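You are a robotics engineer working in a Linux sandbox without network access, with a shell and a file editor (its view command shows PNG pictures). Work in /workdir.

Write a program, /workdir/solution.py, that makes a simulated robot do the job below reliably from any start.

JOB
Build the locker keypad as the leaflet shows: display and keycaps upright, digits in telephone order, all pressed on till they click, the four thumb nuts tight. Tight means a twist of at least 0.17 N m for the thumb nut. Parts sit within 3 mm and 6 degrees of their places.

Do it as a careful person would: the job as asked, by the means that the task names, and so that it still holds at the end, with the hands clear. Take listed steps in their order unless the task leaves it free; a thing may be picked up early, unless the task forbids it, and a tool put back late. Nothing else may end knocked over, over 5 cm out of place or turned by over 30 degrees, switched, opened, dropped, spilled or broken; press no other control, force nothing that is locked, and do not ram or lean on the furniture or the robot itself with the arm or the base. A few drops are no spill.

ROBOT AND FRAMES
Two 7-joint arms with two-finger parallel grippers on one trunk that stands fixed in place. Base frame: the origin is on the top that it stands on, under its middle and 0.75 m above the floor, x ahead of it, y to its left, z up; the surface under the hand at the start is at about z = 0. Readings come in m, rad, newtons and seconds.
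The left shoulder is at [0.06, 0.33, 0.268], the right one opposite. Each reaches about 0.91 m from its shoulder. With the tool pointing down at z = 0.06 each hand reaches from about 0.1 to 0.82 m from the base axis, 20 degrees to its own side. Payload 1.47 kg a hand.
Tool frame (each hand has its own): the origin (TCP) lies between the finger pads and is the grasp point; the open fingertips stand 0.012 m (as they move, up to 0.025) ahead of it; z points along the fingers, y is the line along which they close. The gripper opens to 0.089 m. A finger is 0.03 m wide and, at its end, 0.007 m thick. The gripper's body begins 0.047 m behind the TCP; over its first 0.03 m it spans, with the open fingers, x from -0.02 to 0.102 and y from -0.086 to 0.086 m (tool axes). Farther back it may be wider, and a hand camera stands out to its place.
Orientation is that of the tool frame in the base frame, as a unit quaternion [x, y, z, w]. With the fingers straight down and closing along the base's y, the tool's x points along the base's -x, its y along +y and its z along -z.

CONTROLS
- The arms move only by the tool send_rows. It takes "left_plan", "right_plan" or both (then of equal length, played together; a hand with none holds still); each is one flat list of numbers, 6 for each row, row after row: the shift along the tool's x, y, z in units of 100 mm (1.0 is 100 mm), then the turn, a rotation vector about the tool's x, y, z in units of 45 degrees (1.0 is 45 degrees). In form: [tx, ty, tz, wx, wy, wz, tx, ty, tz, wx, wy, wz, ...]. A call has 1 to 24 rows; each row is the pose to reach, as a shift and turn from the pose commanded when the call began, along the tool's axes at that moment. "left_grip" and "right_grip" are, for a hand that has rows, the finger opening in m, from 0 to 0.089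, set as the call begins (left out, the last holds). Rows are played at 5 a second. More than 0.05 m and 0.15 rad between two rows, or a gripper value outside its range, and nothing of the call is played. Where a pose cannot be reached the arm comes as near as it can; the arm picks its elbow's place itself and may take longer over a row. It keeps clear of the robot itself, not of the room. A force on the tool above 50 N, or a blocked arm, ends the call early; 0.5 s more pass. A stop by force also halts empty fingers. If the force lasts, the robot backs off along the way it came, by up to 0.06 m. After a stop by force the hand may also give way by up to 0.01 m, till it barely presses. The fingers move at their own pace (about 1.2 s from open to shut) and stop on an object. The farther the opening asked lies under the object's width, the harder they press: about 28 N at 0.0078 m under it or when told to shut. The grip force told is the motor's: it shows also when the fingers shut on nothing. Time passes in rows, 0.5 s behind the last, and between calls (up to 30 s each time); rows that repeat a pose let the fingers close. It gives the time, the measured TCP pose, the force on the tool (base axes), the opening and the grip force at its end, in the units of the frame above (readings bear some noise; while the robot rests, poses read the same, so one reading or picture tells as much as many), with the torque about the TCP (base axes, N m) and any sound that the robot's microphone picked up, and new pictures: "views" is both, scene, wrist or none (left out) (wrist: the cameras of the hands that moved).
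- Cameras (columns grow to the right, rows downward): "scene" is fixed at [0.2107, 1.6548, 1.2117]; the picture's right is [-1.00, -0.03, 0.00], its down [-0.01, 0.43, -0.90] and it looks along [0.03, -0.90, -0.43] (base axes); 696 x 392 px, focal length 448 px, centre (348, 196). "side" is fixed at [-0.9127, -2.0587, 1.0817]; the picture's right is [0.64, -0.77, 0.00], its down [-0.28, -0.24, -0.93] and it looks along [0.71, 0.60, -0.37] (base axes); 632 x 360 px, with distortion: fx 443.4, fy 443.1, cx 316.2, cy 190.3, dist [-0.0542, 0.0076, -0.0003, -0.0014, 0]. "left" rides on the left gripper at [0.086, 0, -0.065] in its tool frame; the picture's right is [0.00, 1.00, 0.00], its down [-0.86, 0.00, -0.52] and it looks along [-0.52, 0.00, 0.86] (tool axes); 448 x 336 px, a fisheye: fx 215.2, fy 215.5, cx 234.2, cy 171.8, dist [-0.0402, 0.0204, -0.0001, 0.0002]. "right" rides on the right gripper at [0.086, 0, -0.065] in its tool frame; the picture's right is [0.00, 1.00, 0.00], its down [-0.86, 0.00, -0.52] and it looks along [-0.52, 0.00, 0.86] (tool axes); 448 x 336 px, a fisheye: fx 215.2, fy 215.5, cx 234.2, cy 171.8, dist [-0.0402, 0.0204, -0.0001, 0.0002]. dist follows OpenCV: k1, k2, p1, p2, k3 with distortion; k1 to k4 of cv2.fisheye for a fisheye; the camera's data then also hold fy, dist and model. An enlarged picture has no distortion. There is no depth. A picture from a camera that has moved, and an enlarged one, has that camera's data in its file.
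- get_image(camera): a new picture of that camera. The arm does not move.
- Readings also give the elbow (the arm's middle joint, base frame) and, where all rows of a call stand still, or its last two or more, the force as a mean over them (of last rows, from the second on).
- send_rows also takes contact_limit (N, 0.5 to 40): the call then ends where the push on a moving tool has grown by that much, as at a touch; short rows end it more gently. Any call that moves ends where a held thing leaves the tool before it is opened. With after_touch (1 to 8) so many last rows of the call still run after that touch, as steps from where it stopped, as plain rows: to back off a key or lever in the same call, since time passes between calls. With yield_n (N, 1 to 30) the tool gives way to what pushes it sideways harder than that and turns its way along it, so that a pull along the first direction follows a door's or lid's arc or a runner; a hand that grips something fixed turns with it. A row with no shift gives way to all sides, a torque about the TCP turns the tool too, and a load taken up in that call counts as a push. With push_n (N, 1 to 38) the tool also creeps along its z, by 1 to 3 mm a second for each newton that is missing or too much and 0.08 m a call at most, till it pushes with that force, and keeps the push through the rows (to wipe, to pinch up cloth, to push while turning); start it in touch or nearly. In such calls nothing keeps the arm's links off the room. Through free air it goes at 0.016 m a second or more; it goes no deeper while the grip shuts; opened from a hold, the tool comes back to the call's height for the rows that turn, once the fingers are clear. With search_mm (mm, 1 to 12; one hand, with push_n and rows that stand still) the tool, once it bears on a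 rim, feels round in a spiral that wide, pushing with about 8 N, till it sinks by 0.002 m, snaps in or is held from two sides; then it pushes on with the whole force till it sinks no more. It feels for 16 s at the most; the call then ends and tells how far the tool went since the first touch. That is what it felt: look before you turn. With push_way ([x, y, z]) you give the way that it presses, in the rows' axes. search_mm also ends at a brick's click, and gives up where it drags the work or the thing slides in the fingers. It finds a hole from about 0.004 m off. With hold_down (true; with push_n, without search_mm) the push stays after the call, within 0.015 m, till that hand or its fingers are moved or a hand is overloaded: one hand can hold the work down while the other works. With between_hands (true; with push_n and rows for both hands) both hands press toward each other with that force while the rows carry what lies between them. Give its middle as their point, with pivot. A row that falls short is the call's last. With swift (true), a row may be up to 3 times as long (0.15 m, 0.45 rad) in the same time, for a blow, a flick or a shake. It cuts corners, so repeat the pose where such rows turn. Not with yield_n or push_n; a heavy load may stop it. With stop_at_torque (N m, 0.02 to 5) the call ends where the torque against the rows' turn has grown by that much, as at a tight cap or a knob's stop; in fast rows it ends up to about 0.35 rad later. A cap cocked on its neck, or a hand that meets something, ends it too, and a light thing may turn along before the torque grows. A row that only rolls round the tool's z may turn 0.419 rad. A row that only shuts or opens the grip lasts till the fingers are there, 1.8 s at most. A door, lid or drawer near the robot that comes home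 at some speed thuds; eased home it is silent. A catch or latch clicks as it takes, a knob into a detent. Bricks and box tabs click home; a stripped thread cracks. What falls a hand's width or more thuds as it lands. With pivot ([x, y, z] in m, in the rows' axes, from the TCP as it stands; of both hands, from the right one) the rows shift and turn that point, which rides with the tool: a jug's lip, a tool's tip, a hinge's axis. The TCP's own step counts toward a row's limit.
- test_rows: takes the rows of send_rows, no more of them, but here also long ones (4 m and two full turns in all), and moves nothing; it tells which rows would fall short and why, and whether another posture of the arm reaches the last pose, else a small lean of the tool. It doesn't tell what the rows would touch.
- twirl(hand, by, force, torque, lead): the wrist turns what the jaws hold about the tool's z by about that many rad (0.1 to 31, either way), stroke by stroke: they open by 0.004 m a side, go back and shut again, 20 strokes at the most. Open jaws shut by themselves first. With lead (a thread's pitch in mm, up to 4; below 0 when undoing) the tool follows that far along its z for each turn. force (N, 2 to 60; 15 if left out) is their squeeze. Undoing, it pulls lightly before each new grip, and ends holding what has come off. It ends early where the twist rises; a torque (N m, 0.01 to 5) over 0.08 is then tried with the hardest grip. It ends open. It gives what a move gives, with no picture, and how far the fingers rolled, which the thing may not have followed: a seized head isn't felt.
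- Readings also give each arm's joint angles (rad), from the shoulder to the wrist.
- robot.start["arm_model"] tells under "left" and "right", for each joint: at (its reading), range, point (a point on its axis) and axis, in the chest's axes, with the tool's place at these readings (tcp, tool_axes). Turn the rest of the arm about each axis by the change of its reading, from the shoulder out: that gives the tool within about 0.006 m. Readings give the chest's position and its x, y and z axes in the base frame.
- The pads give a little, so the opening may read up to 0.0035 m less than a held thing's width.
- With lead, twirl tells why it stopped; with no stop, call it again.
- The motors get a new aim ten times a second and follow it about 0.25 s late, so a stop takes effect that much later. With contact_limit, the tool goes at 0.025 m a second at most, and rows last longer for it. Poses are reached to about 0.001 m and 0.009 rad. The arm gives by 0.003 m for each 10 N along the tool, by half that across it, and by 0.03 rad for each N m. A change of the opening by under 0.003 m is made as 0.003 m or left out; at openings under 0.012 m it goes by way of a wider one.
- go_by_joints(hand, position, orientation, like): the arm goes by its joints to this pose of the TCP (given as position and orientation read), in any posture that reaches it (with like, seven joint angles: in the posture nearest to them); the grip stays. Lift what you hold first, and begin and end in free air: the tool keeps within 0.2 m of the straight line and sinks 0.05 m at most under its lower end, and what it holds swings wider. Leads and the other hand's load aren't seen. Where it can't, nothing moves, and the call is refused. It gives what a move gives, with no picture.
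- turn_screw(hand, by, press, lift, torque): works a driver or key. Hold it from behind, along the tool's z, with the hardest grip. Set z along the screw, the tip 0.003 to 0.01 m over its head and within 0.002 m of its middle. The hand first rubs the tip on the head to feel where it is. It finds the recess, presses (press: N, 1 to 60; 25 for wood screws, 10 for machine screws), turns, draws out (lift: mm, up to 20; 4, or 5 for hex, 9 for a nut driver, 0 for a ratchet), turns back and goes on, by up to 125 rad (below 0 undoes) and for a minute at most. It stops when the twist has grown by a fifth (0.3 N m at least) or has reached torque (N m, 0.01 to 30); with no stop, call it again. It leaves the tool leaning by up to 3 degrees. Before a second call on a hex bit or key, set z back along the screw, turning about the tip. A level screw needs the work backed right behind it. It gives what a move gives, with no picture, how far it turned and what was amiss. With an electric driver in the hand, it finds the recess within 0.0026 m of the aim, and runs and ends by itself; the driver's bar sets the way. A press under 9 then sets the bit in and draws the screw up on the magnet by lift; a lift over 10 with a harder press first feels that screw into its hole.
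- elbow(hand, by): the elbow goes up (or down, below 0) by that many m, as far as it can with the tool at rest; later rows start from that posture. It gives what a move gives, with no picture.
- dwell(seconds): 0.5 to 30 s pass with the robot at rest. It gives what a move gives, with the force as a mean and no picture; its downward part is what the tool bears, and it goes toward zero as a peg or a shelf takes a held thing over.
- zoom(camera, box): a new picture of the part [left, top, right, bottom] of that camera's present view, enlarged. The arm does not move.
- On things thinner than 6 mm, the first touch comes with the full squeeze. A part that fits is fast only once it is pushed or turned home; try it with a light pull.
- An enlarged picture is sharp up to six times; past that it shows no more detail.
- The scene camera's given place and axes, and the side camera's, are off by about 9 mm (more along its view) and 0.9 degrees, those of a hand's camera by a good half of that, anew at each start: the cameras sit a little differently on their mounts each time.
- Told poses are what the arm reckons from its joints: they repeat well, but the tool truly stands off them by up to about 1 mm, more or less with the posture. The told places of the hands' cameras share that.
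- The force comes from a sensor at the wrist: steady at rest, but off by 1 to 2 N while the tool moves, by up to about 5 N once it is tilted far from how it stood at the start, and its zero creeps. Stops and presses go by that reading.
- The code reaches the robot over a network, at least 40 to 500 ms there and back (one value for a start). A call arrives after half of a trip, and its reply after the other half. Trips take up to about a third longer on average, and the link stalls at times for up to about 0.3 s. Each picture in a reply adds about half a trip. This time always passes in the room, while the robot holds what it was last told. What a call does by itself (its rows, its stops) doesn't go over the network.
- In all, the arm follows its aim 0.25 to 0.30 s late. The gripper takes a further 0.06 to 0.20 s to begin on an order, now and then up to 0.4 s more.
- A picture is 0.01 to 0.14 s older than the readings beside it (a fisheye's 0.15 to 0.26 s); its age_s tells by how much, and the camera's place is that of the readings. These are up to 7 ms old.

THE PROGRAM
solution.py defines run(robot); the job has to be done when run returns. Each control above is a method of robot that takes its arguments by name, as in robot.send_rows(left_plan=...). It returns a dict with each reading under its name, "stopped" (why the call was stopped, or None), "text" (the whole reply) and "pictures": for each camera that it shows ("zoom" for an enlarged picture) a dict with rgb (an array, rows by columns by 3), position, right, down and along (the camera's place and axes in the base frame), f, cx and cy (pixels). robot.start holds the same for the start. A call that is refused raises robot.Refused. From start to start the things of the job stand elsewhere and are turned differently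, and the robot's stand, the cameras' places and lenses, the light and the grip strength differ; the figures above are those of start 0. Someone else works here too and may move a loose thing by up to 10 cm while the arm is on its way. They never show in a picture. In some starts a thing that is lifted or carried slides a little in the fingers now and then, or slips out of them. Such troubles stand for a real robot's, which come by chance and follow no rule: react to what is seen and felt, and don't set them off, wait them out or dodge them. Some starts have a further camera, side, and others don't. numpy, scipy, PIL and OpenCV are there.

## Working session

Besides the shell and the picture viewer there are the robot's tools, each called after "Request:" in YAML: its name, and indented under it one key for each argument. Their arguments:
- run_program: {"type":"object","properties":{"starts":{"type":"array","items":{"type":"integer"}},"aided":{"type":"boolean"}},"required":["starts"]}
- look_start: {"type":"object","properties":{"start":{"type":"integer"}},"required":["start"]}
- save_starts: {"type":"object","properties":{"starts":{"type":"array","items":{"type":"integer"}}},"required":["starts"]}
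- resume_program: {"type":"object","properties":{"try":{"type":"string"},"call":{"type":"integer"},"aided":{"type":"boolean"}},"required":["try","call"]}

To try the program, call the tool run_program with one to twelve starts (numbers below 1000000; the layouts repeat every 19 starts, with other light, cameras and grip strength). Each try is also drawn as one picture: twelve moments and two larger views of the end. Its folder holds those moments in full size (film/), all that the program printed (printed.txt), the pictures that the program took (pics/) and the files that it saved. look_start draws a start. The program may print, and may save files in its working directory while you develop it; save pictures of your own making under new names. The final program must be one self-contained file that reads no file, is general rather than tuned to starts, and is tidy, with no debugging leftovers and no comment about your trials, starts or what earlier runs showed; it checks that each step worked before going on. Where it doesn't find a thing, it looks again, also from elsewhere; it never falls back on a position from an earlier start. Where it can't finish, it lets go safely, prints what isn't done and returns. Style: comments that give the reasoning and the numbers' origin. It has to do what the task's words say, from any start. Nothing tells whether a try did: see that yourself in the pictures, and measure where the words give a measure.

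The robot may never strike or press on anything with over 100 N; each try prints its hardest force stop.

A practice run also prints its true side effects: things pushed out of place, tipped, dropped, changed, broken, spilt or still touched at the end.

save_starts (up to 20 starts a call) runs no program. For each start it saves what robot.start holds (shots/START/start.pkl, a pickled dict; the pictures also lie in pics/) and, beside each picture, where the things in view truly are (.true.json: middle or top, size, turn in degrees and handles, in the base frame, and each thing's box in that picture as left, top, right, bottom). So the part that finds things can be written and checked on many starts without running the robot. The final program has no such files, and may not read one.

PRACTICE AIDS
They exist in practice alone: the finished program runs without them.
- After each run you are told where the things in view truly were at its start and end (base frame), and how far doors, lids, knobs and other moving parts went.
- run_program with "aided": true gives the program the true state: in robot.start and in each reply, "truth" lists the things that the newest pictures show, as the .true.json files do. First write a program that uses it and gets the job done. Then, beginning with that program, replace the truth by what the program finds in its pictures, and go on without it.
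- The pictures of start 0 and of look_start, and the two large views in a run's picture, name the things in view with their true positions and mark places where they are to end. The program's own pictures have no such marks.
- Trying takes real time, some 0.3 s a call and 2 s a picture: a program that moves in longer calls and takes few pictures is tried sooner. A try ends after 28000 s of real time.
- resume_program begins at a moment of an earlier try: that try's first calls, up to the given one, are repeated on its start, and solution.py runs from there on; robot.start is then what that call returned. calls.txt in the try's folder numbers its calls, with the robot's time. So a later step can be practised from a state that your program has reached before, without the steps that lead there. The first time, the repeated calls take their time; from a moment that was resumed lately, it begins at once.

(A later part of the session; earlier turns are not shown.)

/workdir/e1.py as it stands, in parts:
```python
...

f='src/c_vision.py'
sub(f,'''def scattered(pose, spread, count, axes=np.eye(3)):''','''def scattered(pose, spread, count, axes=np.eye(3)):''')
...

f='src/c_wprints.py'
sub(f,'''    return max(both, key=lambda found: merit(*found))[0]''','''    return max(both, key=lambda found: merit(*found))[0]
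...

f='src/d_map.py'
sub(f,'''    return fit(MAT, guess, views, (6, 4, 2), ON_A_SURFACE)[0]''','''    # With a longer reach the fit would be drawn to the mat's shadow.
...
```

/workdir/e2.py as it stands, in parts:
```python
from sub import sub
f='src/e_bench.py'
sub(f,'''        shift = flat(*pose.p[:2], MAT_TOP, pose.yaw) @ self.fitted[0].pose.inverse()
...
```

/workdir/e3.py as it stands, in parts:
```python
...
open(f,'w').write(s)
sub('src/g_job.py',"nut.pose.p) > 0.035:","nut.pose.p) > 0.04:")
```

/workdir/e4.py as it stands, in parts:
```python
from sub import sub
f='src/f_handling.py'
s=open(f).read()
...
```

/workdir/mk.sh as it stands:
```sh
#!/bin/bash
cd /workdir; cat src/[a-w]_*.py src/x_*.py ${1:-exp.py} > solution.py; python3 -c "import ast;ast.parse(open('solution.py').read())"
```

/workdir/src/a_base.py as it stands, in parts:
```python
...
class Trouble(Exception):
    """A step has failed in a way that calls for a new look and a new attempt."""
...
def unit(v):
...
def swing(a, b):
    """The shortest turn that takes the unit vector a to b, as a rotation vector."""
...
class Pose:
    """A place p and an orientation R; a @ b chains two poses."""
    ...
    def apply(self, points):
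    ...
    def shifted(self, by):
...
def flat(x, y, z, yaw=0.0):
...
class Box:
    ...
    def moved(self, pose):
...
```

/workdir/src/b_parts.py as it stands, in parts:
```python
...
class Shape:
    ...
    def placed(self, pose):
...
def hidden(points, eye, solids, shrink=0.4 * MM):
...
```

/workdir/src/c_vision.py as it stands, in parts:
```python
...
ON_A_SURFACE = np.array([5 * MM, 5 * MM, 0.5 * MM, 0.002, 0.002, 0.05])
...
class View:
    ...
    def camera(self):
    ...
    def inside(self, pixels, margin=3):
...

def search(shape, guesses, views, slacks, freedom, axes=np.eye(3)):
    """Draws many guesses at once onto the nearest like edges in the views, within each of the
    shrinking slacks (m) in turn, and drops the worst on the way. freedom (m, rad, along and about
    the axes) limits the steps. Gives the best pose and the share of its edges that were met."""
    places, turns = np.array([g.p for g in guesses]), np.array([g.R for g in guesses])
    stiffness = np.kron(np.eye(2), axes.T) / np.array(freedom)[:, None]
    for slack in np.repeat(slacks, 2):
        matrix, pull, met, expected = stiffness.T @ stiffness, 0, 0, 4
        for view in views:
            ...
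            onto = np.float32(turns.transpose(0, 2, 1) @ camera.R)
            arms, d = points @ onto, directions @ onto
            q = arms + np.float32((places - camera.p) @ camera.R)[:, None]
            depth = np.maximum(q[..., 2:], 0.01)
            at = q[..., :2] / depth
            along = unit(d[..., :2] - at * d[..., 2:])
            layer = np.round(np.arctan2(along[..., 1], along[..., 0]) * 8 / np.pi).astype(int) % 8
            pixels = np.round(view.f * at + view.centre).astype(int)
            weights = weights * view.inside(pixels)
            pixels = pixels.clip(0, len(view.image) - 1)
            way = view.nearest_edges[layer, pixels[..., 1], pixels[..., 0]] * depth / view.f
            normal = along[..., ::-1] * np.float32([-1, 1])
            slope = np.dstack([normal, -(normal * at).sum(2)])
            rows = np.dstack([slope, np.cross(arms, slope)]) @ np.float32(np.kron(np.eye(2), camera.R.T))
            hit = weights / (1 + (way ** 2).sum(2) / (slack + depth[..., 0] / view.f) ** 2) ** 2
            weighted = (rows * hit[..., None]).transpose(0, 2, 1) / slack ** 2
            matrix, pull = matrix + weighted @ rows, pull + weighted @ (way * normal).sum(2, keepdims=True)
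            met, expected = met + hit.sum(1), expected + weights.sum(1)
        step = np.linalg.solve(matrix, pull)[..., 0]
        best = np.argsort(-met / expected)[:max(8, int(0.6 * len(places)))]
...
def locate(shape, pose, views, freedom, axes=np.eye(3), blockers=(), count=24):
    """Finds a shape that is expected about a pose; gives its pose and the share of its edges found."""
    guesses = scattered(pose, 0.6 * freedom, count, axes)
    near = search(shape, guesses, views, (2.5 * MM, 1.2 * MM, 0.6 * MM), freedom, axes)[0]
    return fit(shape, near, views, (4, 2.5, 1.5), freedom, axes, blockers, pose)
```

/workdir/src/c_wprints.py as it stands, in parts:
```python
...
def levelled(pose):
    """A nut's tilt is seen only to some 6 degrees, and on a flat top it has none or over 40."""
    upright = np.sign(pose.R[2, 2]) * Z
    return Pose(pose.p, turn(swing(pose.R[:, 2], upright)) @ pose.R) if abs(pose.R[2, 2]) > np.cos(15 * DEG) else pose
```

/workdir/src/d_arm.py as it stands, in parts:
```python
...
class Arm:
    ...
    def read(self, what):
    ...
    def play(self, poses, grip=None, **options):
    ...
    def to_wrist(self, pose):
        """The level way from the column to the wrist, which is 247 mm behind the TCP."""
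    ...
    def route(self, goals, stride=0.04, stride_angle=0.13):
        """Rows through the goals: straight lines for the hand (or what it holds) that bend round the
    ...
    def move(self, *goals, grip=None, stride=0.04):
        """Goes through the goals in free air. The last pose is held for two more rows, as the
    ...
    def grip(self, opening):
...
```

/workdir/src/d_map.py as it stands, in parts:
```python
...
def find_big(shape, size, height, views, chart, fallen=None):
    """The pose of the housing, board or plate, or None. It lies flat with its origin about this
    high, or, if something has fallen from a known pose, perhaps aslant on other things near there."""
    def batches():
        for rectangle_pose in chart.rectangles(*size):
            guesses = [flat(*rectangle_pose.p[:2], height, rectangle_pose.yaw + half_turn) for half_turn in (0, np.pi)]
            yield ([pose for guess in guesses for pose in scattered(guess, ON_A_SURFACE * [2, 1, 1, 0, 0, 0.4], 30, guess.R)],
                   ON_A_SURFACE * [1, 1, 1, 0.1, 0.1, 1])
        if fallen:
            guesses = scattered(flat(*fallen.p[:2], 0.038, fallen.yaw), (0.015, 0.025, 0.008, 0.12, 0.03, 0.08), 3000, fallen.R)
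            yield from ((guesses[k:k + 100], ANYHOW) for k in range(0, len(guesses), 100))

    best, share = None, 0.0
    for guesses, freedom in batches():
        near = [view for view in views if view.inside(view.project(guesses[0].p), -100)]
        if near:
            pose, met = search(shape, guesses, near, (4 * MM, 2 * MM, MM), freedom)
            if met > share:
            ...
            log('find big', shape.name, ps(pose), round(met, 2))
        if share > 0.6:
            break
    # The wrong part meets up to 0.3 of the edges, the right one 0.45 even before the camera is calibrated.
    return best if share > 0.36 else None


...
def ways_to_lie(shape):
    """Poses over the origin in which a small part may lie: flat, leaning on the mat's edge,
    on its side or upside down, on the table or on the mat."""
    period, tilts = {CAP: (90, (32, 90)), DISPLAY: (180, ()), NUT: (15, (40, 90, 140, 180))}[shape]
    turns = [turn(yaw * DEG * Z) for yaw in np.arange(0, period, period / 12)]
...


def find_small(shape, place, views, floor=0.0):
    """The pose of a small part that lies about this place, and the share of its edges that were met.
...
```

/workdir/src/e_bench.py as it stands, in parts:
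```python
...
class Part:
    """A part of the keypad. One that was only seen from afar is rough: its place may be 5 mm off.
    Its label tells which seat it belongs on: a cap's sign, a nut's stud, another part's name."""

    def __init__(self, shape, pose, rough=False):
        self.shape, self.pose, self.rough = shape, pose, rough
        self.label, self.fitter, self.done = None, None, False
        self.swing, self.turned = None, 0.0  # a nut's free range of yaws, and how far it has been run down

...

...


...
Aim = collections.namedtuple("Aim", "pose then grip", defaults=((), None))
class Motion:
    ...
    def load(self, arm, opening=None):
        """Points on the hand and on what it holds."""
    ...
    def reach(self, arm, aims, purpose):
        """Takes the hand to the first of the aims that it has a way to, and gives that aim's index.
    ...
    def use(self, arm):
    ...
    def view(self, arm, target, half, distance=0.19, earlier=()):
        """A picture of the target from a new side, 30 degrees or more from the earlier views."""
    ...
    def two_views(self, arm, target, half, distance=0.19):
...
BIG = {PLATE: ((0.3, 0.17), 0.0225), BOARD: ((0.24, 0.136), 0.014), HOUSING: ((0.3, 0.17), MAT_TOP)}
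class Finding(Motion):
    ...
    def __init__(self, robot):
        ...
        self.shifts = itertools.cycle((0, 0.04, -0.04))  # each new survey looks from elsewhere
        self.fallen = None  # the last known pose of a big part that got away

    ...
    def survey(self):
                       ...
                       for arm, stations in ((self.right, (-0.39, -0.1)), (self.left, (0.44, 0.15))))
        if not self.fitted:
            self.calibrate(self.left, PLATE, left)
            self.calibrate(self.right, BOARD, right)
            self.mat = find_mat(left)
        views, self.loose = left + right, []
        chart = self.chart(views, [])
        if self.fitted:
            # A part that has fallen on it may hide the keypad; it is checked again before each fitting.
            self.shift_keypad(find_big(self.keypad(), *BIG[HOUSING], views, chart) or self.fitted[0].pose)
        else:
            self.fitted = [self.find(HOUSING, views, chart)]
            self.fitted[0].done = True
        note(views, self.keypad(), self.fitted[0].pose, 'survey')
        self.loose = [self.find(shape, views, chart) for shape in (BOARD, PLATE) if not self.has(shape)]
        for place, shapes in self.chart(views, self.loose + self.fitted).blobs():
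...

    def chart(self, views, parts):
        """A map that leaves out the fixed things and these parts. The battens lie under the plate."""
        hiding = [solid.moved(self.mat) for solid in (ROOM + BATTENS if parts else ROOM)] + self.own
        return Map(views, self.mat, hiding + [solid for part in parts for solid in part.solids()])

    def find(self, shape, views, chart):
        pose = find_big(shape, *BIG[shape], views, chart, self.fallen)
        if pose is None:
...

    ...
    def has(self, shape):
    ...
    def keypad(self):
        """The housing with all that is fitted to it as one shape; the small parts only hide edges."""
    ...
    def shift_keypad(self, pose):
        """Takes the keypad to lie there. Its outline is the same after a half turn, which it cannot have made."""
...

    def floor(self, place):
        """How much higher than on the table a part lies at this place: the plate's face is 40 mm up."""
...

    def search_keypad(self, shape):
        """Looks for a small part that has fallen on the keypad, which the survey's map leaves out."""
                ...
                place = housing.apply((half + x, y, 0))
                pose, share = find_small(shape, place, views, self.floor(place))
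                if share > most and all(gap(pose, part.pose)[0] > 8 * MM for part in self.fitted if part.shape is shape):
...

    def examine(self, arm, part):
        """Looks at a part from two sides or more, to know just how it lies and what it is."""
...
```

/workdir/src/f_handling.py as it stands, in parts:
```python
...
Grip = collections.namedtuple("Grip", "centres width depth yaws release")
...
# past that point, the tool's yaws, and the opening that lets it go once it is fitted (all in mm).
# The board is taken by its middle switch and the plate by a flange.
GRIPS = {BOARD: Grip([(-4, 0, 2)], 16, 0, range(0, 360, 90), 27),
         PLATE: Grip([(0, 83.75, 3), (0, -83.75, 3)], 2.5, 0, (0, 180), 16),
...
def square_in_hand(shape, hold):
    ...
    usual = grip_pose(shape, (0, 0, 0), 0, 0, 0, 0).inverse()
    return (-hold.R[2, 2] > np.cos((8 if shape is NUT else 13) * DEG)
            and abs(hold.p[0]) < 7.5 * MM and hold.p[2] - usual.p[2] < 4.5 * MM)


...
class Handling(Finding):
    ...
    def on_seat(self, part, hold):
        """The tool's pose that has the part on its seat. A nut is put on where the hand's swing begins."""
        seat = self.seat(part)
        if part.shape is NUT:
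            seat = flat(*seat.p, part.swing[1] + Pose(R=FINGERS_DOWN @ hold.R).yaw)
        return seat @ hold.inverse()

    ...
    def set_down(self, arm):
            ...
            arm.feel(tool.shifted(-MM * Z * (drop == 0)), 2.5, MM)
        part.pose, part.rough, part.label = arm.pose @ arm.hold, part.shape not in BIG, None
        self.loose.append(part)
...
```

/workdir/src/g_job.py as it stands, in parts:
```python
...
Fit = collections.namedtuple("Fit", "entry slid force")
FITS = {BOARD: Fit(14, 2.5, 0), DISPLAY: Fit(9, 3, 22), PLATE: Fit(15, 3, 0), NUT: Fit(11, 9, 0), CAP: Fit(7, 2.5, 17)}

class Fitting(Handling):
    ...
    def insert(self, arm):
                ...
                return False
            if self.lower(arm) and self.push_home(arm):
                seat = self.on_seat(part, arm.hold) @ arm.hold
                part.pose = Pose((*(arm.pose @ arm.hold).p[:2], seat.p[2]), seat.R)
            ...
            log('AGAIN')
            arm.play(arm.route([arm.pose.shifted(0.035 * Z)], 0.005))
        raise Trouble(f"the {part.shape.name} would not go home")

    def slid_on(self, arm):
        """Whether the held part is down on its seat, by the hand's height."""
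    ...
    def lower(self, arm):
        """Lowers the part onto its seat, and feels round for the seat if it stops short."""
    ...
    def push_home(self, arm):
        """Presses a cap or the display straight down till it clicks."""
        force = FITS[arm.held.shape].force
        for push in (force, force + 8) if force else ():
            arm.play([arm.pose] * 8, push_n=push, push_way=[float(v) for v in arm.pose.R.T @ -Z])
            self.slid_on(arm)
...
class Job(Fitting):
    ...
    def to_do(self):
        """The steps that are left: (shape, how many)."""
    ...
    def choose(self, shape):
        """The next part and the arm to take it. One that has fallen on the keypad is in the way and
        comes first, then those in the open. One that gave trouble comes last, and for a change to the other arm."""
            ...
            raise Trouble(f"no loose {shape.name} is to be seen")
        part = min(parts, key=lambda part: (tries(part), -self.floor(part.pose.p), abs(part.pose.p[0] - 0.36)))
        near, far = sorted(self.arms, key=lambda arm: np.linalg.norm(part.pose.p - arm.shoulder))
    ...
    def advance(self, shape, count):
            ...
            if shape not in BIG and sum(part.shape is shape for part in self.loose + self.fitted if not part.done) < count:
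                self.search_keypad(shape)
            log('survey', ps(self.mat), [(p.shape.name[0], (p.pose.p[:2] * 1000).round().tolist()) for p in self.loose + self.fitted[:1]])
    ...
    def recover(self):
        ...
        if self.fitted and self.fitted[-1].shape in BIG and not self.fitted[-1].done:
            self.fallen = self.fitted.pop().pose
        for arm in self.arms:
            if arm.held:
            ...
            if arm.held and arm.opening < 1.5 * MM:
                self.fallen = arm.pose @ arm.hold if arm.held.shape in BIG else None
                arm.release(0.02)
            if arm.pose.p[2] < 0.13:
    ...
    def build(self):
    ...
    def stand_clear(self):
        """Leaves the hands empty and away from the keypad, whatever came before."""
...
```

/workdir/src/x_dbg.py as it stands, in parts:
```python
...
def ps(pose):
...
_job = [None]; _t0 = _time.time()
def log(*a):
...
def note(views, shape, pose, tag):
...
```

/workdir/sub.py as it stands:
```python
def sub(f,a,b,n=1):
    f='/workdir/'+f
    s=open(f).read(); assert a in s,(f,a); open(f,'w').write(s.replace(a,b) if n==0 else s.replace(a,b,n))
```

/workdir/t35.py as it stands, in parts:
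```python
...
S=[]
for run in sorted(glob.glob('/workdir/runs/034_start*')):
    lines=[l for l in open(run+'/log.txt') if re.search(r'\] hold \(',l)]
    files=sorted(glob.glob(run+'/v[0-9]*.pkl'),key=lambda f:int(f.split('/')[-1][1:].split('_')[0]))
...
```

Request:
resume_program:
  try: "034_start1"
  call: 117

```text
start 1: the program ran to its end; ended at 183 s after 3 calls; force stops 0; side effects: keypad display is still touched; picture: runs/036_start1/film.png
truly, at the start (base frame, m): grey keypad housing middle [0.37, 0.18, 0.032], turned -90.0 degrees; green circuit board middle [0.36, -0.01, 0.025], turned -90.0 degrees; front plate middle [0.37, 0.415, 0.035], turned -90.0 degrees; display middle [0.472, 0.611, 0.021], turned 130.0 degrees; thumb nut middle [0.161, 0.454, 0.008], turned -119.0 degrees; thumb nut middle [0.164, 0.503, 0.008], turned -39.0 degrees; thumb nut middle [0.312, 0.579, 0.02], turned -97.0 degrees; thumb nut middle [0.16, 0.61, 0.008], turned 115.0 degrees; one keycap middle [0.374, -0.134, 0.02], turned 31.0 degrees; two keycap middle [0.176, -0.272, 0.008], turned 5.0 degrees; three keycap middle [0.532, -0.076, 0.02], turned 170.0 degrees; four keycap middle [0.317, -0.164, 0.02], turned 115.0 degrees; five keycap middle [0.55, -0.215, 0.02], turned 82.0 degrees; six keycap middle [0.204, -0.223, 0.02], turned 105.0 degrees; seven keycap middle [0.275, -0.289, 0.008], turned -78.0 degrees; eight keycap middle [0.445, -0.171, 0.02], turned -74.0 degrees
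truly, at the end (base frame, m): grey keypad housing middle [0.37, 0.18, 0.032], turned -90.0 degrees; green circuit board middle [0.362, 0.18, 0.037], turned -90.0 degrees; front plate middle [0.37, 0.415, 0.035], turned -90.0 degrees; display middle [0.456, 0.18, 0.035], turned -90.0 degrees; thumb nut middle [0.161, 0.454, 0.008], turned -119.0 degrees; thumb nut middle [0.164, 0.503, 0.008], turned -39.0 degrees; thumb nut middle [0.312, 0.579, 0.02], turned -97.0 degrees; thumb nut middle [0.16, 0.61, 0.008], turned 115.0 degrees; one keycap middle [0.374, -0.134, 0.02], turned 31.0 degrees; two keycap middle [0.176, -0.272, 0.008], turned 5.0 degrees; three keycap middle [0.532, -0.076, 0.02], turned 170.0 degrees; four keycap middle [0.317, -0.164, 0.02], turned 115.0 degrees; five keycap middle [0.55, -0.215, 0.02], turned 82.0 degrees; six keycap middle [0.204, -0.223, 0.02], turned 105.0 degrees; seven keycap middle [0.275, -0.289, 0.008], turned -78.0 degrees; eight keycap middle [0.445, -0.171, 0.02], turned -74.0 degrees
out [ 0.93439421 -0.35624074  0.        ]
10 [0.4557, 0.1791, 0.0601] [-0.8, 0.4, 11.6] [0.04, 0.19, 0.0] None None
14 [0.4554, 0.1792, 0.06] [0.4, -0.8, 14.6] [0.1, 0.14, 0.0] None None
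18 [0.4554, 0.1792, 0.0589] [-1.2, -0.2, 19.0] [0.11, 0.19, 0.0] snap None
```

```bash
cd /workdir && cat > t36.py <<'E'
from lib import *
import re
rows=[]
for run in sorted(glob.glob('/workdir/runs/034_start*')):
    lab=None
    for l in open(run+'/log.txt'):
        l=l.replace('np.float64','')
        m=re.search(r'===== (\w+).* (left|right)',l)
        if m: kind=m.group(1)
        m=re.search(r'again (\S+)',l)
        if m: lab=m.group(1)
        m=re.search(r'\] keypad \((\S+) (\S+) \S+ \| yaw (\S+)',l)
        if m: kp=flat(float(m.group(1))*MM,float(m.group(2))*MM,0,float(m.group(3))*DEG)
        m=re.search(r'^\[(\d+).*rel \(.*\) \[(\S+), (\S+), (\S+)\] (\d)',l)
        if m and float(m.group(4))>8 and kind in('keycap','display'):
            F=np.array([float(m.group(i)) for i in (2,3,4)])
            seat=kp.apply(np.r_[KEY_PLACES[KEY_ORDER.index(lab)] if kind=='keycap' else (94,0),0]*MM)
            best=None
            for s in (1,-1):
                o=(seat-[0.06,0.33*s,0])*[1,1,0]; d=np.linalg.norm(o); o/=d
                c=(-F@o/F[2],np.cross(o,F)[2]/F[2],d,s)
                if best is None or abs(c[1])<abs(best[1]): best=c
            rows.append((kind,round(best[2],2),round(best[0],2),round(best[1],2),best[3],F[2],m.group(5)))
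for k in ('keycap','display'):
    a=np.array([r[1:6] for r in rows if r[0]==k],float)
    for lo in np.arange(0.2,0.7,0.05):
        b=a[(a[:,0]>=lo)&(a[:,0]<lo+0.05)]
        if len(b): print(k,round(lo,2),len(b),'radial',b[:,1].mean().round(2),b[:,1].std().round(2),'tang',b[:,2].mean().round(2),b[:,2].std().round(2),'F',b[:,4].mean().round(1))
print(collections.Counter((r[0],r[6],r[5]>21) for r in rows))
E
python3 t36.py | sed 's/np.float64//g'
```

```text
keycap 0.25 1 radial 0.33 0.0 tang 0.03 0.0 F 17.3
keycap 0.3 3 radial 0.43 0.1 tang 0.05 0.06 F 17.3
keycap 0.35 4 radial 0.48 0.05 tang -0.1 0.07 F 16.0
keycap 0.4 6 radial 0.48 0.08 tang -0.13 0.07 F 17.5
keycap 0.45 6 radial 0.37 0.31 tang 0.01 0.12 F 17.2
keycap 0.5 10 radial 0.56 0.08 tang -0.04 0.06 F 17.2
keycap 0.55 18 radial 0.56 0.07 tang -0.03 0.05 F 16.5
keycap 0.6 9 radial 0.55 0.06 tang -0.03 0.07 F 16.8
keycap 0.65 3 radial 0.54 0.05 tang 0.02 0.05 F 16.5
display 0.2 1 radial 0.39 0.0 tang 0.04 0.0 F 22.9
display 0.35 1 radial 0.44 0.0 tang -0.08 0.0 F 22.8
display 0.4 12 radial 0.43 0.06 tang -0.02 0.04 F 24.9
display 0.45 2 radial 0.4 0.0 tang 0.0 0.03 F 21.9
display 0.5 2 radial 0.53 0.06 tang -0.01 0.01 F 20.9
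display 0.55 2 radial 0.47 0.02 tang -0.03 0.0 F 26.3
Counter({('keycap', '1', np.False_): 60, ('display', '0', np.True_): 9, ('display', '1', np.True_): 8, ('display', '1', np.False_): 3})
```

```bash
cd /workdir/runs && for d in 034_start*; do echo "== $d"; sed 's/np.float64//g' $d/log.txt | grep -v '^roll' | grep -B4 'TROUBLE' | grep -v -E 'grips|stud|^--|elbow' | cut -c1-150 | awk '/could not be gripped|no loose/{skip=1} {a[n++]=$0} /TROUBLE/{ if(!skip) for(i=0;i<n;i++) print a[i]; n=0; skip=0}'; done
```

```text
== 034_start1
[199 283 615] grip (371.46 588.50 41.79 | yaw 110.56 lean -0.00 -0.00) lean 0 hold (0.0 0.0 20.6 | p 0.0 r 0.0) 0.0405 strain 0
[200 283 617] last look (371.48 588.12 21.25 | yaw 5.56 lean 0.00 -0.00) 0.86
[203 288 622] gripped 0.0 [-0.66 -0.87  0.32]
[203 288 622] TROUBLE the thumb nut is not rightly in the fingers 
== 034_start2
[185 266 618] grip (307.14 201.70 42.22 | yaw -99.46 lean 0.00 0.00) lean 0 hold (0.0 0.0 20.6 | p 0.0 r 0.0) 0.04 strain 0
[186 266 620] last look (307.00 201.43 20.98 | yaw 9.45 lean 0.01 -0.00) 0.84
[189 270 627] gripped 0.0 [ 0.4  -0.18  0.29]
[189 270 627] TROUBLE the thumb nut is not rightly in the fingers 
== 034_start3
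== 034_start34
[300 594 1429] grip (172.10 376.72 31.76 | yaw 167.54 lean -32.37 -146.47) lean 30 hold (11.0 0.0 20.6 | p -30.0 r 0.0) 0.04 strain 0.006
[301 594 1431] last look (171.37 377.05 9.58 | yaw 7.54 lean 0.00 0.01) 0.63
[304 599 1436] gripped 0.0 [-0.41  0.39 -0.16]
[304 599 1436] TROUBLE the thumb nut is not rightly in the fingers 
== 034_start38
[71 105 250] big (360.53 -211.18 13.97 | yaw -0.12 lean -0.06 -0.05) 0.98
[73 108 255] grip (356.53 -211.14 40.66 | yaw 89.88 lean 179.94 -0.38) lean 0 hold (-0.0 -4.0 26.7 | p 0.0 r 0.0) 0.0324 strain 0
[74 108 258] last look (360.72 -211.14 14.00 | yaw -0.14 lean -0.06 -0.02) 0.31
[74 108 258] TROUBLE the circuit board is not where it was 
[1190 1654 3162] grip (449.98 391.03 42.18 | yaw 45.00 lean -0.00 -0.00) lean 0 hold (0.0 0.0 20.6 | p 0.0 r 0.0) 0.0399 strain 0
[1191 1654 3163] last look (449.79 391.38 21.56 | yaw 4.13 lean -0.00 -0.00) 0.88
[1194 1658 3169] gripped 0.0243 [ 0.12  0.22 -0.59]
[1195 1660 3171] TROUBLE the left arm was stopped in row 7 (left hand): the held thing left the tool; the commanded pose is now the measured one 
[1348 1832 3488] grip (449.66 390.20 42.16 | yaw 56.31 lean 0.00 0.00) lean 0 hold (0.0 0.0 20.6 | p 0.0 r 0.0) 0.0399 strain 0
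[1349 1832 3489] last look (449.53 390.45 21.33 | yaw 8.30 lean -0.01 -0.00) 0.88
[1352 1836 3495] gripped 0.0243 [-0.29  0.12  0.15]
[1353 1838 3498] TROUBLE the left arm was stopped in row 6 (left hand): the held thing left the tool; the commanded pose is now the measured one 
== 034_start42
== 034_start45
[75 140 308] gripped 0.0158 [ 0.09 -0.09 -0.1 ]
[77 142 315] hold (4.1 -0.0 26.6 | p 0.0 r 0.0) -> (3.8 0.9 26.6 | p 0.5 r 0.0) 0.94
[80 146 326] hold (3.8 0.9 26.6 | p 0.5 r 0.0) -> (4.4 1.0 26.8 | p 0.4 r 0.1) 0.93
[81 146 329] keypad (358.34 -20.37 11.17 | yaw -0.26 lean -0.30 -0.23) 0.0
[81 146 329] TROUBLE the keypad is not where it was 
[592 947 1738] grip (410.54 151.29 42.57 | yaw 73.30 lean 0.00 0.00) lean 0 hold (0.0 0.0 20.6 | p 0.0 r 0.0) 0.04 strain 0
[593 947 1740] last look (410.46 151.76 21.77 | yaw 6.38 lean -0.00 0.00) 0.0
[593 947 1740] TROUBLE the thumb nut is not where it was 
[787 1245 2151] grip (184.46 351.55 31.94 | yaw 171.95 lean -21.02 -148.52) lean 30 hold (3.0 0.0 26.1 | p -30.0 r 0.0) 0.0392 strain 0
[788 1245 2153] last look (174.26 353.48 9.63 | yaw 11.95 lean 0.00 -0.01) 0.7
[791 1252 2159] gripped 0.0245 [-0.21 -0.41 -0.29]
[792 1253 2161] TROUBLE the left arm was stopped in row 5 (left hand): the held thing left the tool; the commanded pose is now the measured one 
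[845 1387 2358] grip (409.95 166.42 40.32 | yaw 99.64 lean 118.30 20.10) lean 60 hold (-11.0 -0.0 26.1 | p -120.0 r 0.0) 0.0396 strain 0
[846 1387 2360] last look (412.70 149.39 17.68 | yaw 58.30 lean -157.46 -87.18) 0.73
[849 1393 2367] gripped 0.0238 [-0.57  0.1   1.27]
[850 1395 2369] TROUBLE the left arm was stopped in row 3 (left hand): the held thing left the tool; the commanded pose is now the measured one 
[984 1602 2715] grip (329.22 129.83 42.61 | yaw -126.87 lean -0.00 0.00) lean 0 hold (0.0 0.0 20.6 | p 0.0 r 0.0) 0.04 strain 0
[985 1602 2717] last look (329.03 130.19 21.80 | yaw 8.38 lean -0.00 -0.00) 0.8
[988 1608 2724] gripped 0.0248 [-0.27 -0.44  0.97]
[989 1610 2728] TROUBLE the left arm was stopped in row 7 (left hand): the held thing left the tool; the commanded pose is now the measured one 
== 034_start50
[146 272 551]    rel (0.10 -0.21 0.83 | yaw 0.04 lean -0.04 -0.09) [0.0, 0.6, 0.5] 0
[147 275 559]    rel (0.85 -0.55 0.62 | yaw 0.12 lean -0.12 -0.50) [-8.2, 3.4, 21.5] 0
[148 278 568]    rel (1.04 -0.52 0.41 | yaw 0.12 lean -0.04 -0.74) [-11.0, 4.6, 27.6] 0
[148 278 568] AGAIN
[149 280 575] TROUBLE the display would not go home 
[1042 1843 3133] grip (290.61 591.13 42.20 | yaw 104.04 lean 0.00 -0.00) lean 0 hold (0.0 0.0 20.6 | p 0.0 r 0.0) 0.0399 strain 0
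[1043 1843 3134] last look (290.64 591.25 21.21 | yaw 1.99 lean -0.00 -0.00) 0.9
[1046 1849 3141] gripped 0.0248 [-0.16  0.03  0.67]
[1047 1851 3145] TROUBLE the left arm was stopped in row 5 (left hand): the held thing left the tool; the commanded pose is now the measured one 
== 034_start52
[107 224 544]    rel (-1.67 -9.08 12.21 | yaw 0.15 lean 0.20 0.38) [2.8, -1.7, 7.4] 0
[108 224 546] hold (3.5 0.8 26.4 | p 2.4 r 0.4) -> (3.2 0.9 26.3 | p 3.1 r 0.3) 0.97
[108 224 546]    rel (-1.98 -9.17 12.32 | yaw -0.03 lean 0.11 1.00) [2.8, -1.7, 7.4] 0
[108 224 546] AGAIN
[109 227 554] TROUBLE the circuit board would not go home 
== 034_start54
[164 259 582] grip (267.97 650.53 28.78 | yaw -79.38 lean 0.00 0.00) lean 0 hold (6.0 0.0 20.6 | p 0.0 r 0.0) 0.0328 strain 0
[165 259 584] last look (267.09 644.45 7.80 | yaw 1.35 lean 0.00 0.00) 0.78
[168 264 590] gripped 0.0252 [ 0.16  0.29 -0.33]
[169 266 593] TROUBLE the left arm was stopped in row 6 (left hand): the held thing left the tool; the commanded pose is now the measured one 
== 034_start8
[473 751 1617] grip (389.88 552.97 42.94 | yaw -123.69 lean -0.00 -0.00) lean 0 hold (0.0 0.0 20.6 | p 0.0 r 0.0) 0.0402 strain 0
[474 751 1619] last look (389.58 553.25 21.30 | yaw 6.30 lean -0.00 -0.00) 0.29
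[474 751 1619] TROUBLE the thumb nut is not where it was 
== 034_start9
[107 179 380] last look (514.97 478.42 20.53 | yaw -28.98 lean -0.10 -0.02) 1.0
[110 185 388] gripped 0.04 [ 0.28 -0.09  0.07]
[112 188 396] hold (0.3 0.0 21.8 | p 0.0 r 0.0) -> (-0.3 0.7 22.1 | p 0.0 r -0.3) 0.99
[112 188 396]    in hand display 0.66
[114 191 402] TROUBLE the left arm was stopped in row 7 (left hand): the held thing left the tool; the commanded pose is now the measured one 
[216 408 860] survey (200.48 80.05 12.00 | yaw 0.16 lean 0.02 0.00) [('f', [361.0, 80.0]), ('t', [330.0, 306.0]), ('k', [388.0, 295.0]), ('k', [388.0,
[216 408 860] ===== display left (491.60 36.56 56.42 | yaw -0.00 lean -0.23 36.68)
[222 422 879] examine display (497.62 36.94 27.07 | yaw 0.13 lean 1.83 -5.26) 0.36 2
[225 426 885] examine display (500.15 37.72 37.56 | yaw 2.22 lean 4.24 -16.79) 0.36 3
[225 426 885] TROUBLE the display is not where it was 
[309 599 1276] ===== display left (504.50 366.54 16.00 | yaw 164.66 lean 0.00 0.00)
[315 636 1324] examine display (502.47 363.81 8.17 | yaw 162.11 lean 0.93 -4.24) 0.52 2
[315 636 1324]    read display 0.22 (502.47 363.81 8.17 | yaw -17.89 lean 0.93 -4.24)
[318 641 1332] examine display (500.56 363.18 21.87 | yaw 162.77 lean -2.33 -6.86) 0.41 3
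[318 641 1333] TROUBLE the display is not where it was 
```

```bash
cd /workdir && python3 - <<'E'
from sub import sub
# search with blockers
sub('src/c_vision.py','def search(shape, guesses, views, slacks, freedom, axes=np.eye(3)):','def search(shape, guesses, views, slacks, freedom, axes=np.eye(3), blockers=()):')
sub('src/c_vision.py','''            weights = weights * view.inside(pixels)
''','''            weights = weights * view.inside(pixels)
            if blockers:
                weights = weights * ~hidden(guesses[0].apply(points), camera.p, blockers)
''')
sub('src/c_vision.py','(2.5 * MM, 1.2 * MM, 0.6 * MM), freedom, axes)[0]','(2.5 * MM, 1.2 * MM, 0.6 * MM), freedom, axes, blockers)[0]')
sub('src/c_wprints.py','"""A nut\'s tilt is seen only to some 6 degrees, and on a flat top it has none or over 40."""','"""A nut\'s tilt is seen only to some 2 degrees, and at rest it has none or over 30."""')
# big parts
sub('src/d_map.py','''        if share > 0.6:
            break
    # The wrong part meets up to 0.3 of the edges, the right one 0.45 even before the camera is calibrated.
''','''        if share > 0.74:  # the housing with the board in it passes for the plate by up to 0.67
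            break
    # Other things meet up to 0.3 of the edges, the right one 0.45 even before the camera is calibrated.
''')
sub('src/e_bench.py','''        self.fallen = None  # the last known pose of a big part that got away''','''        self.fallen = {}  # the last known poses of the parts that got away''')
sub('src/e_bench.py','''        views, self.loose = left + right, []
        chart = self.chart(views, [])
''','''        views = left + right
        chart = self.chart(views, [])
''')
sub('src/e_bench.py','''        self.loose = [self.find(shape, views, chart) for shape in (BOARD, PLATE) if not self.has(shape)]''','''        self.loose = [self.find(shape, views, self.chart(views, self.fitted)) for shape in (BOARD, PLATE) if not self.has(shape)]''')
sub('src/e_bench.py','''        """A map that leaves out the fixed things and these parts. The battens lie under the plate."""
        hiding = [solid.moved(self.mat) for solid in (ROOM + BATTENS if parts else ROOM)] + self.own''','''        """A map that leaves out the fixed things and these parts."""
        hiding = [solid.moved(self.mat) for solid in ROOM + BATTENS] + self.own''')
sub('src/e_bench.py','views, chart, self.fallen)','views, chart, self.fallen.get(shape))')
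s=open('src/e_bench.py').read()
a=s.index("    def floor(self, place):"); b=s.index("    def examine(self")
s=s[:a]+'''    def rummage(self, shape):
        """Looks for a small part that has fallen on a big one, which the survey's map leaves out.
        The tops that it may lie on are 22 (the loose plate) to 58 mm (the caps) above the table."""
        best, most = None, 0.55
        for big, half in itertools.product([part for part in self.fitted[:1] + self.loose if part.shape in BIG], (-0.075, 0.075)):
            middle = flat(*big.pose.apply(half * X)[:2], 0.04, big.pose.yaw)
            views = self.two_views(self.use(self.left if middle.p[1] > 0 else self.right), middle.p, 0.11, 0.22)
            for x, y, floor in itertools.product(*[np.linspace(-0.068, 0.068, 9)] * 2, (0.02, 0.044)):
                pose, share = find_small(shape, middle.apply((x, y, 0)), views, floor)
                if share > most and all(gap(pose, part.pose)[0] > 8 * MM for part in self.fitted if part.shape is shape):
                    best, most = pose, share
            log('rummage', best and ps(best), most); note(views, shape, best or middle, 'search')
        if best:
            self.loose.append(Part(shape, best, floor=best.p[2] - 0.02))

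'''+s[b:]
open('src/e_bench.py','w').write(s)
sub('src/e_bench.py','find_small(shape, place, views, self.floor(place))','find_small(shape, place, views, part.floor)')
sub('src/e_bench.py','''    Its label tells which seat it belongs on: a cap's sign, a nut's stud, another part's name."""

    def __init__(self, shape, pose, rough=False):
        self.shape, self.pose, self.rough = shape, pose, rough
''','''    Its label tells which seat it belongs on: a cap's sign, a nut's stud, another part's name.
    One that has fallen on other things has a floor: it lies that much higher than usual."""

    def __init__(self, shape, pose, rough=False, floor=0.0):
        self.shape, self.pose, self.rough, self.floor = shape, pose, rough, floor
''')
sub('src/d_map.py','DISPLAY: (180, ())','DISPLAY: (180, (20,))')
# handling
sub('src/f_handling.py','''# The board is taken by its middle switch and the plate by a flange.
GRIPS = {BOARD: Grip([(-4, 0, 2)], 16, 0, range(0, 360, 90), 27),''','''# The plate is taken by a flange and the board by its middle switch, with the camera over
# a long side: from there the board leaves the housing in sight.
GRIPS = {BOARD: Grip([(-4, 0, 2)], 16, 0, (90, 270), 27),''')
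sub('src/f_handling.py','''    return (-hold.R[2, 2] > np.cos((8 if shape is NUT else 13) * DEG)
            and abs(hold.p[0]) < 7.5 * MM and hold.p[2] - usual.p[2] < 4.5 * MM)''','''    return -hold.R[2, 2] > np.cos(13 * DEG) and abs(hold.p[0]) < 7.5 * MM and hold.p[2] - usual.p[2] < 4.5 * MM''')
sub('src/f_handling.py',"A nut is put on where the hand's swing begins.","A nut is put on in the middle of the hand's swing.")
sub('src/f_handling.py','part.swing[1] + Pose(R=FINGERS_DOWN','part.swing.mean() + Pose(R=FINGERS_DOWN')
sub('src/f_handling.py','part.pose, part.rough, part.label = arm.pose @ arm.hold, part.shape not in BIG, None','part.pose, part.rough, part.floor, part.label = arm.pose @ arm.hold, part.shape not in BIG, 0.0, None')
# job
sub('src/g_job.py','NUT: Fit(11, 9, 0)','NUT: Fit(12.5, 9, 0)')
sub('src/g_job.py','''            if self.lower(arm) and self.push_home(arm):
                seat''','''            slid_on = self.lower(arm)
            if slid_on and self.push_home(arm):
                seat''')
sub('src/g_job.py','''            arm.play(arm.route([arm.pose.shifted(0.035 * Z)], 0.005))
''','''            arm.play(arm.route([arm.pose.shifted(0.035 * Z)], 0.005))
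            if slid_on:  # no click: it sits askew between the pads and bears on one edge
                return False
''')
sub('src/g_job.py','''        """Presses a cap or the display straight down till it clicks."""
        force = FITS[arm.held.shape].force
        for push in (force, force + 8) if force else ():
            arm.play([arm.pose] * 8, push_n=push, push_way=[float(v) for v in arm.pose.R.T @ -Z])''','''        """Presses a cap or the display down till it clicks. Sent straight down, the arm's springs
        would also push outward with 0.45 of the force, so it is sent that much toward its column."""
        force, way = FITS[arm.held.shape].force, unit(-Z - 0.45 * unit(arm.to_wrist(arm.pose)))
        for push in (force, force + 8) if force else ():
            arm.play([arm.pose] * 8, push_n=push, push_way=[float(v) for v in arm.pose.R.T @ way])''')
sub('src/g_job.py','-self.floor(part.pose.p)','-part.floor')
sub('src/g_job.py','One that has fallen on the keypad is in the way','One that has fallen on a big one is in the way')
sub('src/g_job.py','self.search_keypad(shape)','self.rummage(shape)')
sub('src/g_job.py','''            self.fallen = self.fitted.pop().pose
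''','''            part = self.fitted.pop()
            self.fallen[part.shape] = part.pose
''')
sub('src/g_job.py','''                self.fallen = arm.pose @ arm.hold if arm.held.shape in BIG else None
''','''                self.fallen[arm.held.shape] = arm.pose @ arm.hold
''')
E
./mk.sh && python3 undef.py; cat > t37.py <<'E'
from lib import *
for run,n,nh in (('034_start52',14,13),('034_start52',17,16),('034_start45',14,13),('034_start3',14,13)):
    r='/workdir/runs/'+run+'/'
    v=load(glob.glob(r+'v%03d_*'%n)[0]); held=Pose(*pickle.load(open(r+'p%03d.pkl'%nh,'rb'))[1:]); guess=Pose(*pickle.load(open(r+'p001.pkl','rb'))[1:])
    pose,share=locate(HOUSING,guess,[v],ON_A_SURFACE * [1, 1, 0.4, 0.25, 0.25, 0.4],blockers=BOARD.placed(held))
    print(ps(guess),ps(pose),share)
E
python3 t37.py
```

```text
unused ['UNDERLINE', 'load', 'run', 'save']
no such set()
unused methods {'__matmul__', 'tries', 'batches', 'g', 'Q', 'merit', 'to_go', '__getattr__', 'run', 'save', 'P'}
(361.88 -20.25 11.39 | yaw 0.06 lean -0.28 -0.15) (362.35 -20.61 11.39 | yaw -0.16 lean -0.28 -0.15) 1.0
(361.88 -20.25 11.39 | yaw 0.06 lean -0.28 -0.15) (362.11 -20.66 11.37 | yaw -0.10 lean -0.28 -0.15) 1.0
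(361.94 -20.45 11.33 | yaw 0.06 lean -0.27 -0.24) (362.09 -20.87 11.27 | yaw 0.08 lean -0.27 -0.24) 0.0
(363.16 79.73 13.59 | yaw 0.10 lean 0.08 0.07) (363.81 79.90 13.33 | yaw -0.23 lean 0.09 0.07) 0.7161290322580646
```

```bash
cd /workdir && python3 - <<'E'
from sub import sub
sub('src/e_bench.py','''        if self.fitted:
            # A part that has fallen on it may hide the keypad; it is checked again before each fitting.
            self.shift_keypad(find_big(self.keypad(), *BIG[HOUSING], views, chart) or self.fitted[0].pose)
        else:
            self.fitted = [self.find(HOUSING, views, chart)]
            self.fitted[0].done = True
''','''        if not self.fitted:
            self.fitted = [self.find(HOUSING, views, chart)]
            self.fitted[0].done = True
        # A part that has fallen on it may hide the keypad; it is checked again before each fitting.
        self.shift_keypad(find_big(self.keypad(), *BIG[HOUSING], views, chart) or self.fitted[0].pose)
''')
E
cat > expdrop.py <<'E'


import os
STEPS[3:] = [(NUT, 2), (CAP, 5)]
PLANS = {62: 'bnc', 63: 'dnc', 67: 'Dnc', 68: 'pnc', 70: 'bnc', 74: 'dnc', 75: 'Dnc', 57: 'pnc', 60: 'nc', 64: 'Dnc', 65: 'bc', 66: 'pc'}
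class Dropper(Job):
    def aim(self, arm):
        part = arm.held
        key = {BOARD: 'b', PLATE: 'p', NUT: 'n', CAP: 'c', DISPLAY: 'D' if 'D' in self.plan else 'd'}[part.shape]
        if key in self.plan and (key != 'c' or sum(p.shape is CAP for p in self.fitted) >= 3):
            self.plan = self.plan.replace(key, '')
            rng = np.random.default_rng(self.seed + ord(key))
            tool, seat = self.on_seat(part, arm.hold), self.seat(part).p
            if key in 'bp': to = seat + unit((part.pose.p - seat) * [1, 1, 0]) * rng.uniform(0.02, 0.12)
            elif key == 'D': to = [p for p in self.loose if p.shape is PLATE][0].pose.apply((rng.uniform(-.12, .12), rng.uniform(-.085, .085), 0))
            else: to = self.fitted[0].pose.apply((rng.uniform(-.12, .12), rng.uniform(-.075, .075), 0))
            self.reach(arm, [Aim(tool.shifted((to - seat) * [1, 1, 0] + h * Z)) for h in (0.05, 0.07)], 'drop')
            log('DROP', key, ps(arm.pose @ arm.hold))
            arm.grip(arm.opening + 0.012); arm.play([arm.pose] * 3)
            if key == 'p': arm.move(arm.pose.shifted(0.04 * Z))
            raise Trouble('dropped on purpose')
        Job.aim(self, arm)
def run(robot):
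    import sys; sys.stdout = open('log.txt', 'w', buffering=1)
    robot = Spy(robot)
    job = _job[0] = Dropper(robot)
    job.seed = int(os.getcwd().split('start')[-1]); job.plan = PLANS[job.seed]
    try: job.build(); job.stand_clear()
    except Exception:
        import traceback; traceback.print_exc(file=sys.stdout)
    log('END', len(job.fitted), _time.process_time())
    print('END', [(s.name, n) for s, n in job.to_do()], job.left.readings['t'], file=sys.__stdout__)
E
sed -i 's/^import os$/import os\nTRIES = 4/' expdrop.py; ./mk.sh expdrop.py; python3 - <<'E'
exec(open('/workdir/lib.py').read())
r='/workdir/runs/034_start9/'
fs=sorted(glob.glob(r+'v*_search.pkl'))[:2]; views=[load(f) for f in fs]
for shape in (DISPLAY,CAP,NUT):
    t=time.process_time(); print(shape.name,len(ways_to_lie(shape)),find_small(shape,np.array([0.3,0.08,0]),views,0.02)[1],time.process_time()-t)
    t=time.process_time(); print(find_small(shape,np.array([0.32,0.08,0]),views,0.02)[1],time.process_time()-t)
E
```

```text
display 132 0.30367788090597314 0.286072435
0.388105244708972 0.09365925600000002
keycap 96 0.3947439102737766 0.07072220500000004
0.3943242963616943 0.06655715900000003
thumb nut 96 0.36062318563764284 0.08502861299999998
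0.38442979968154306 0.08047996999999985
```

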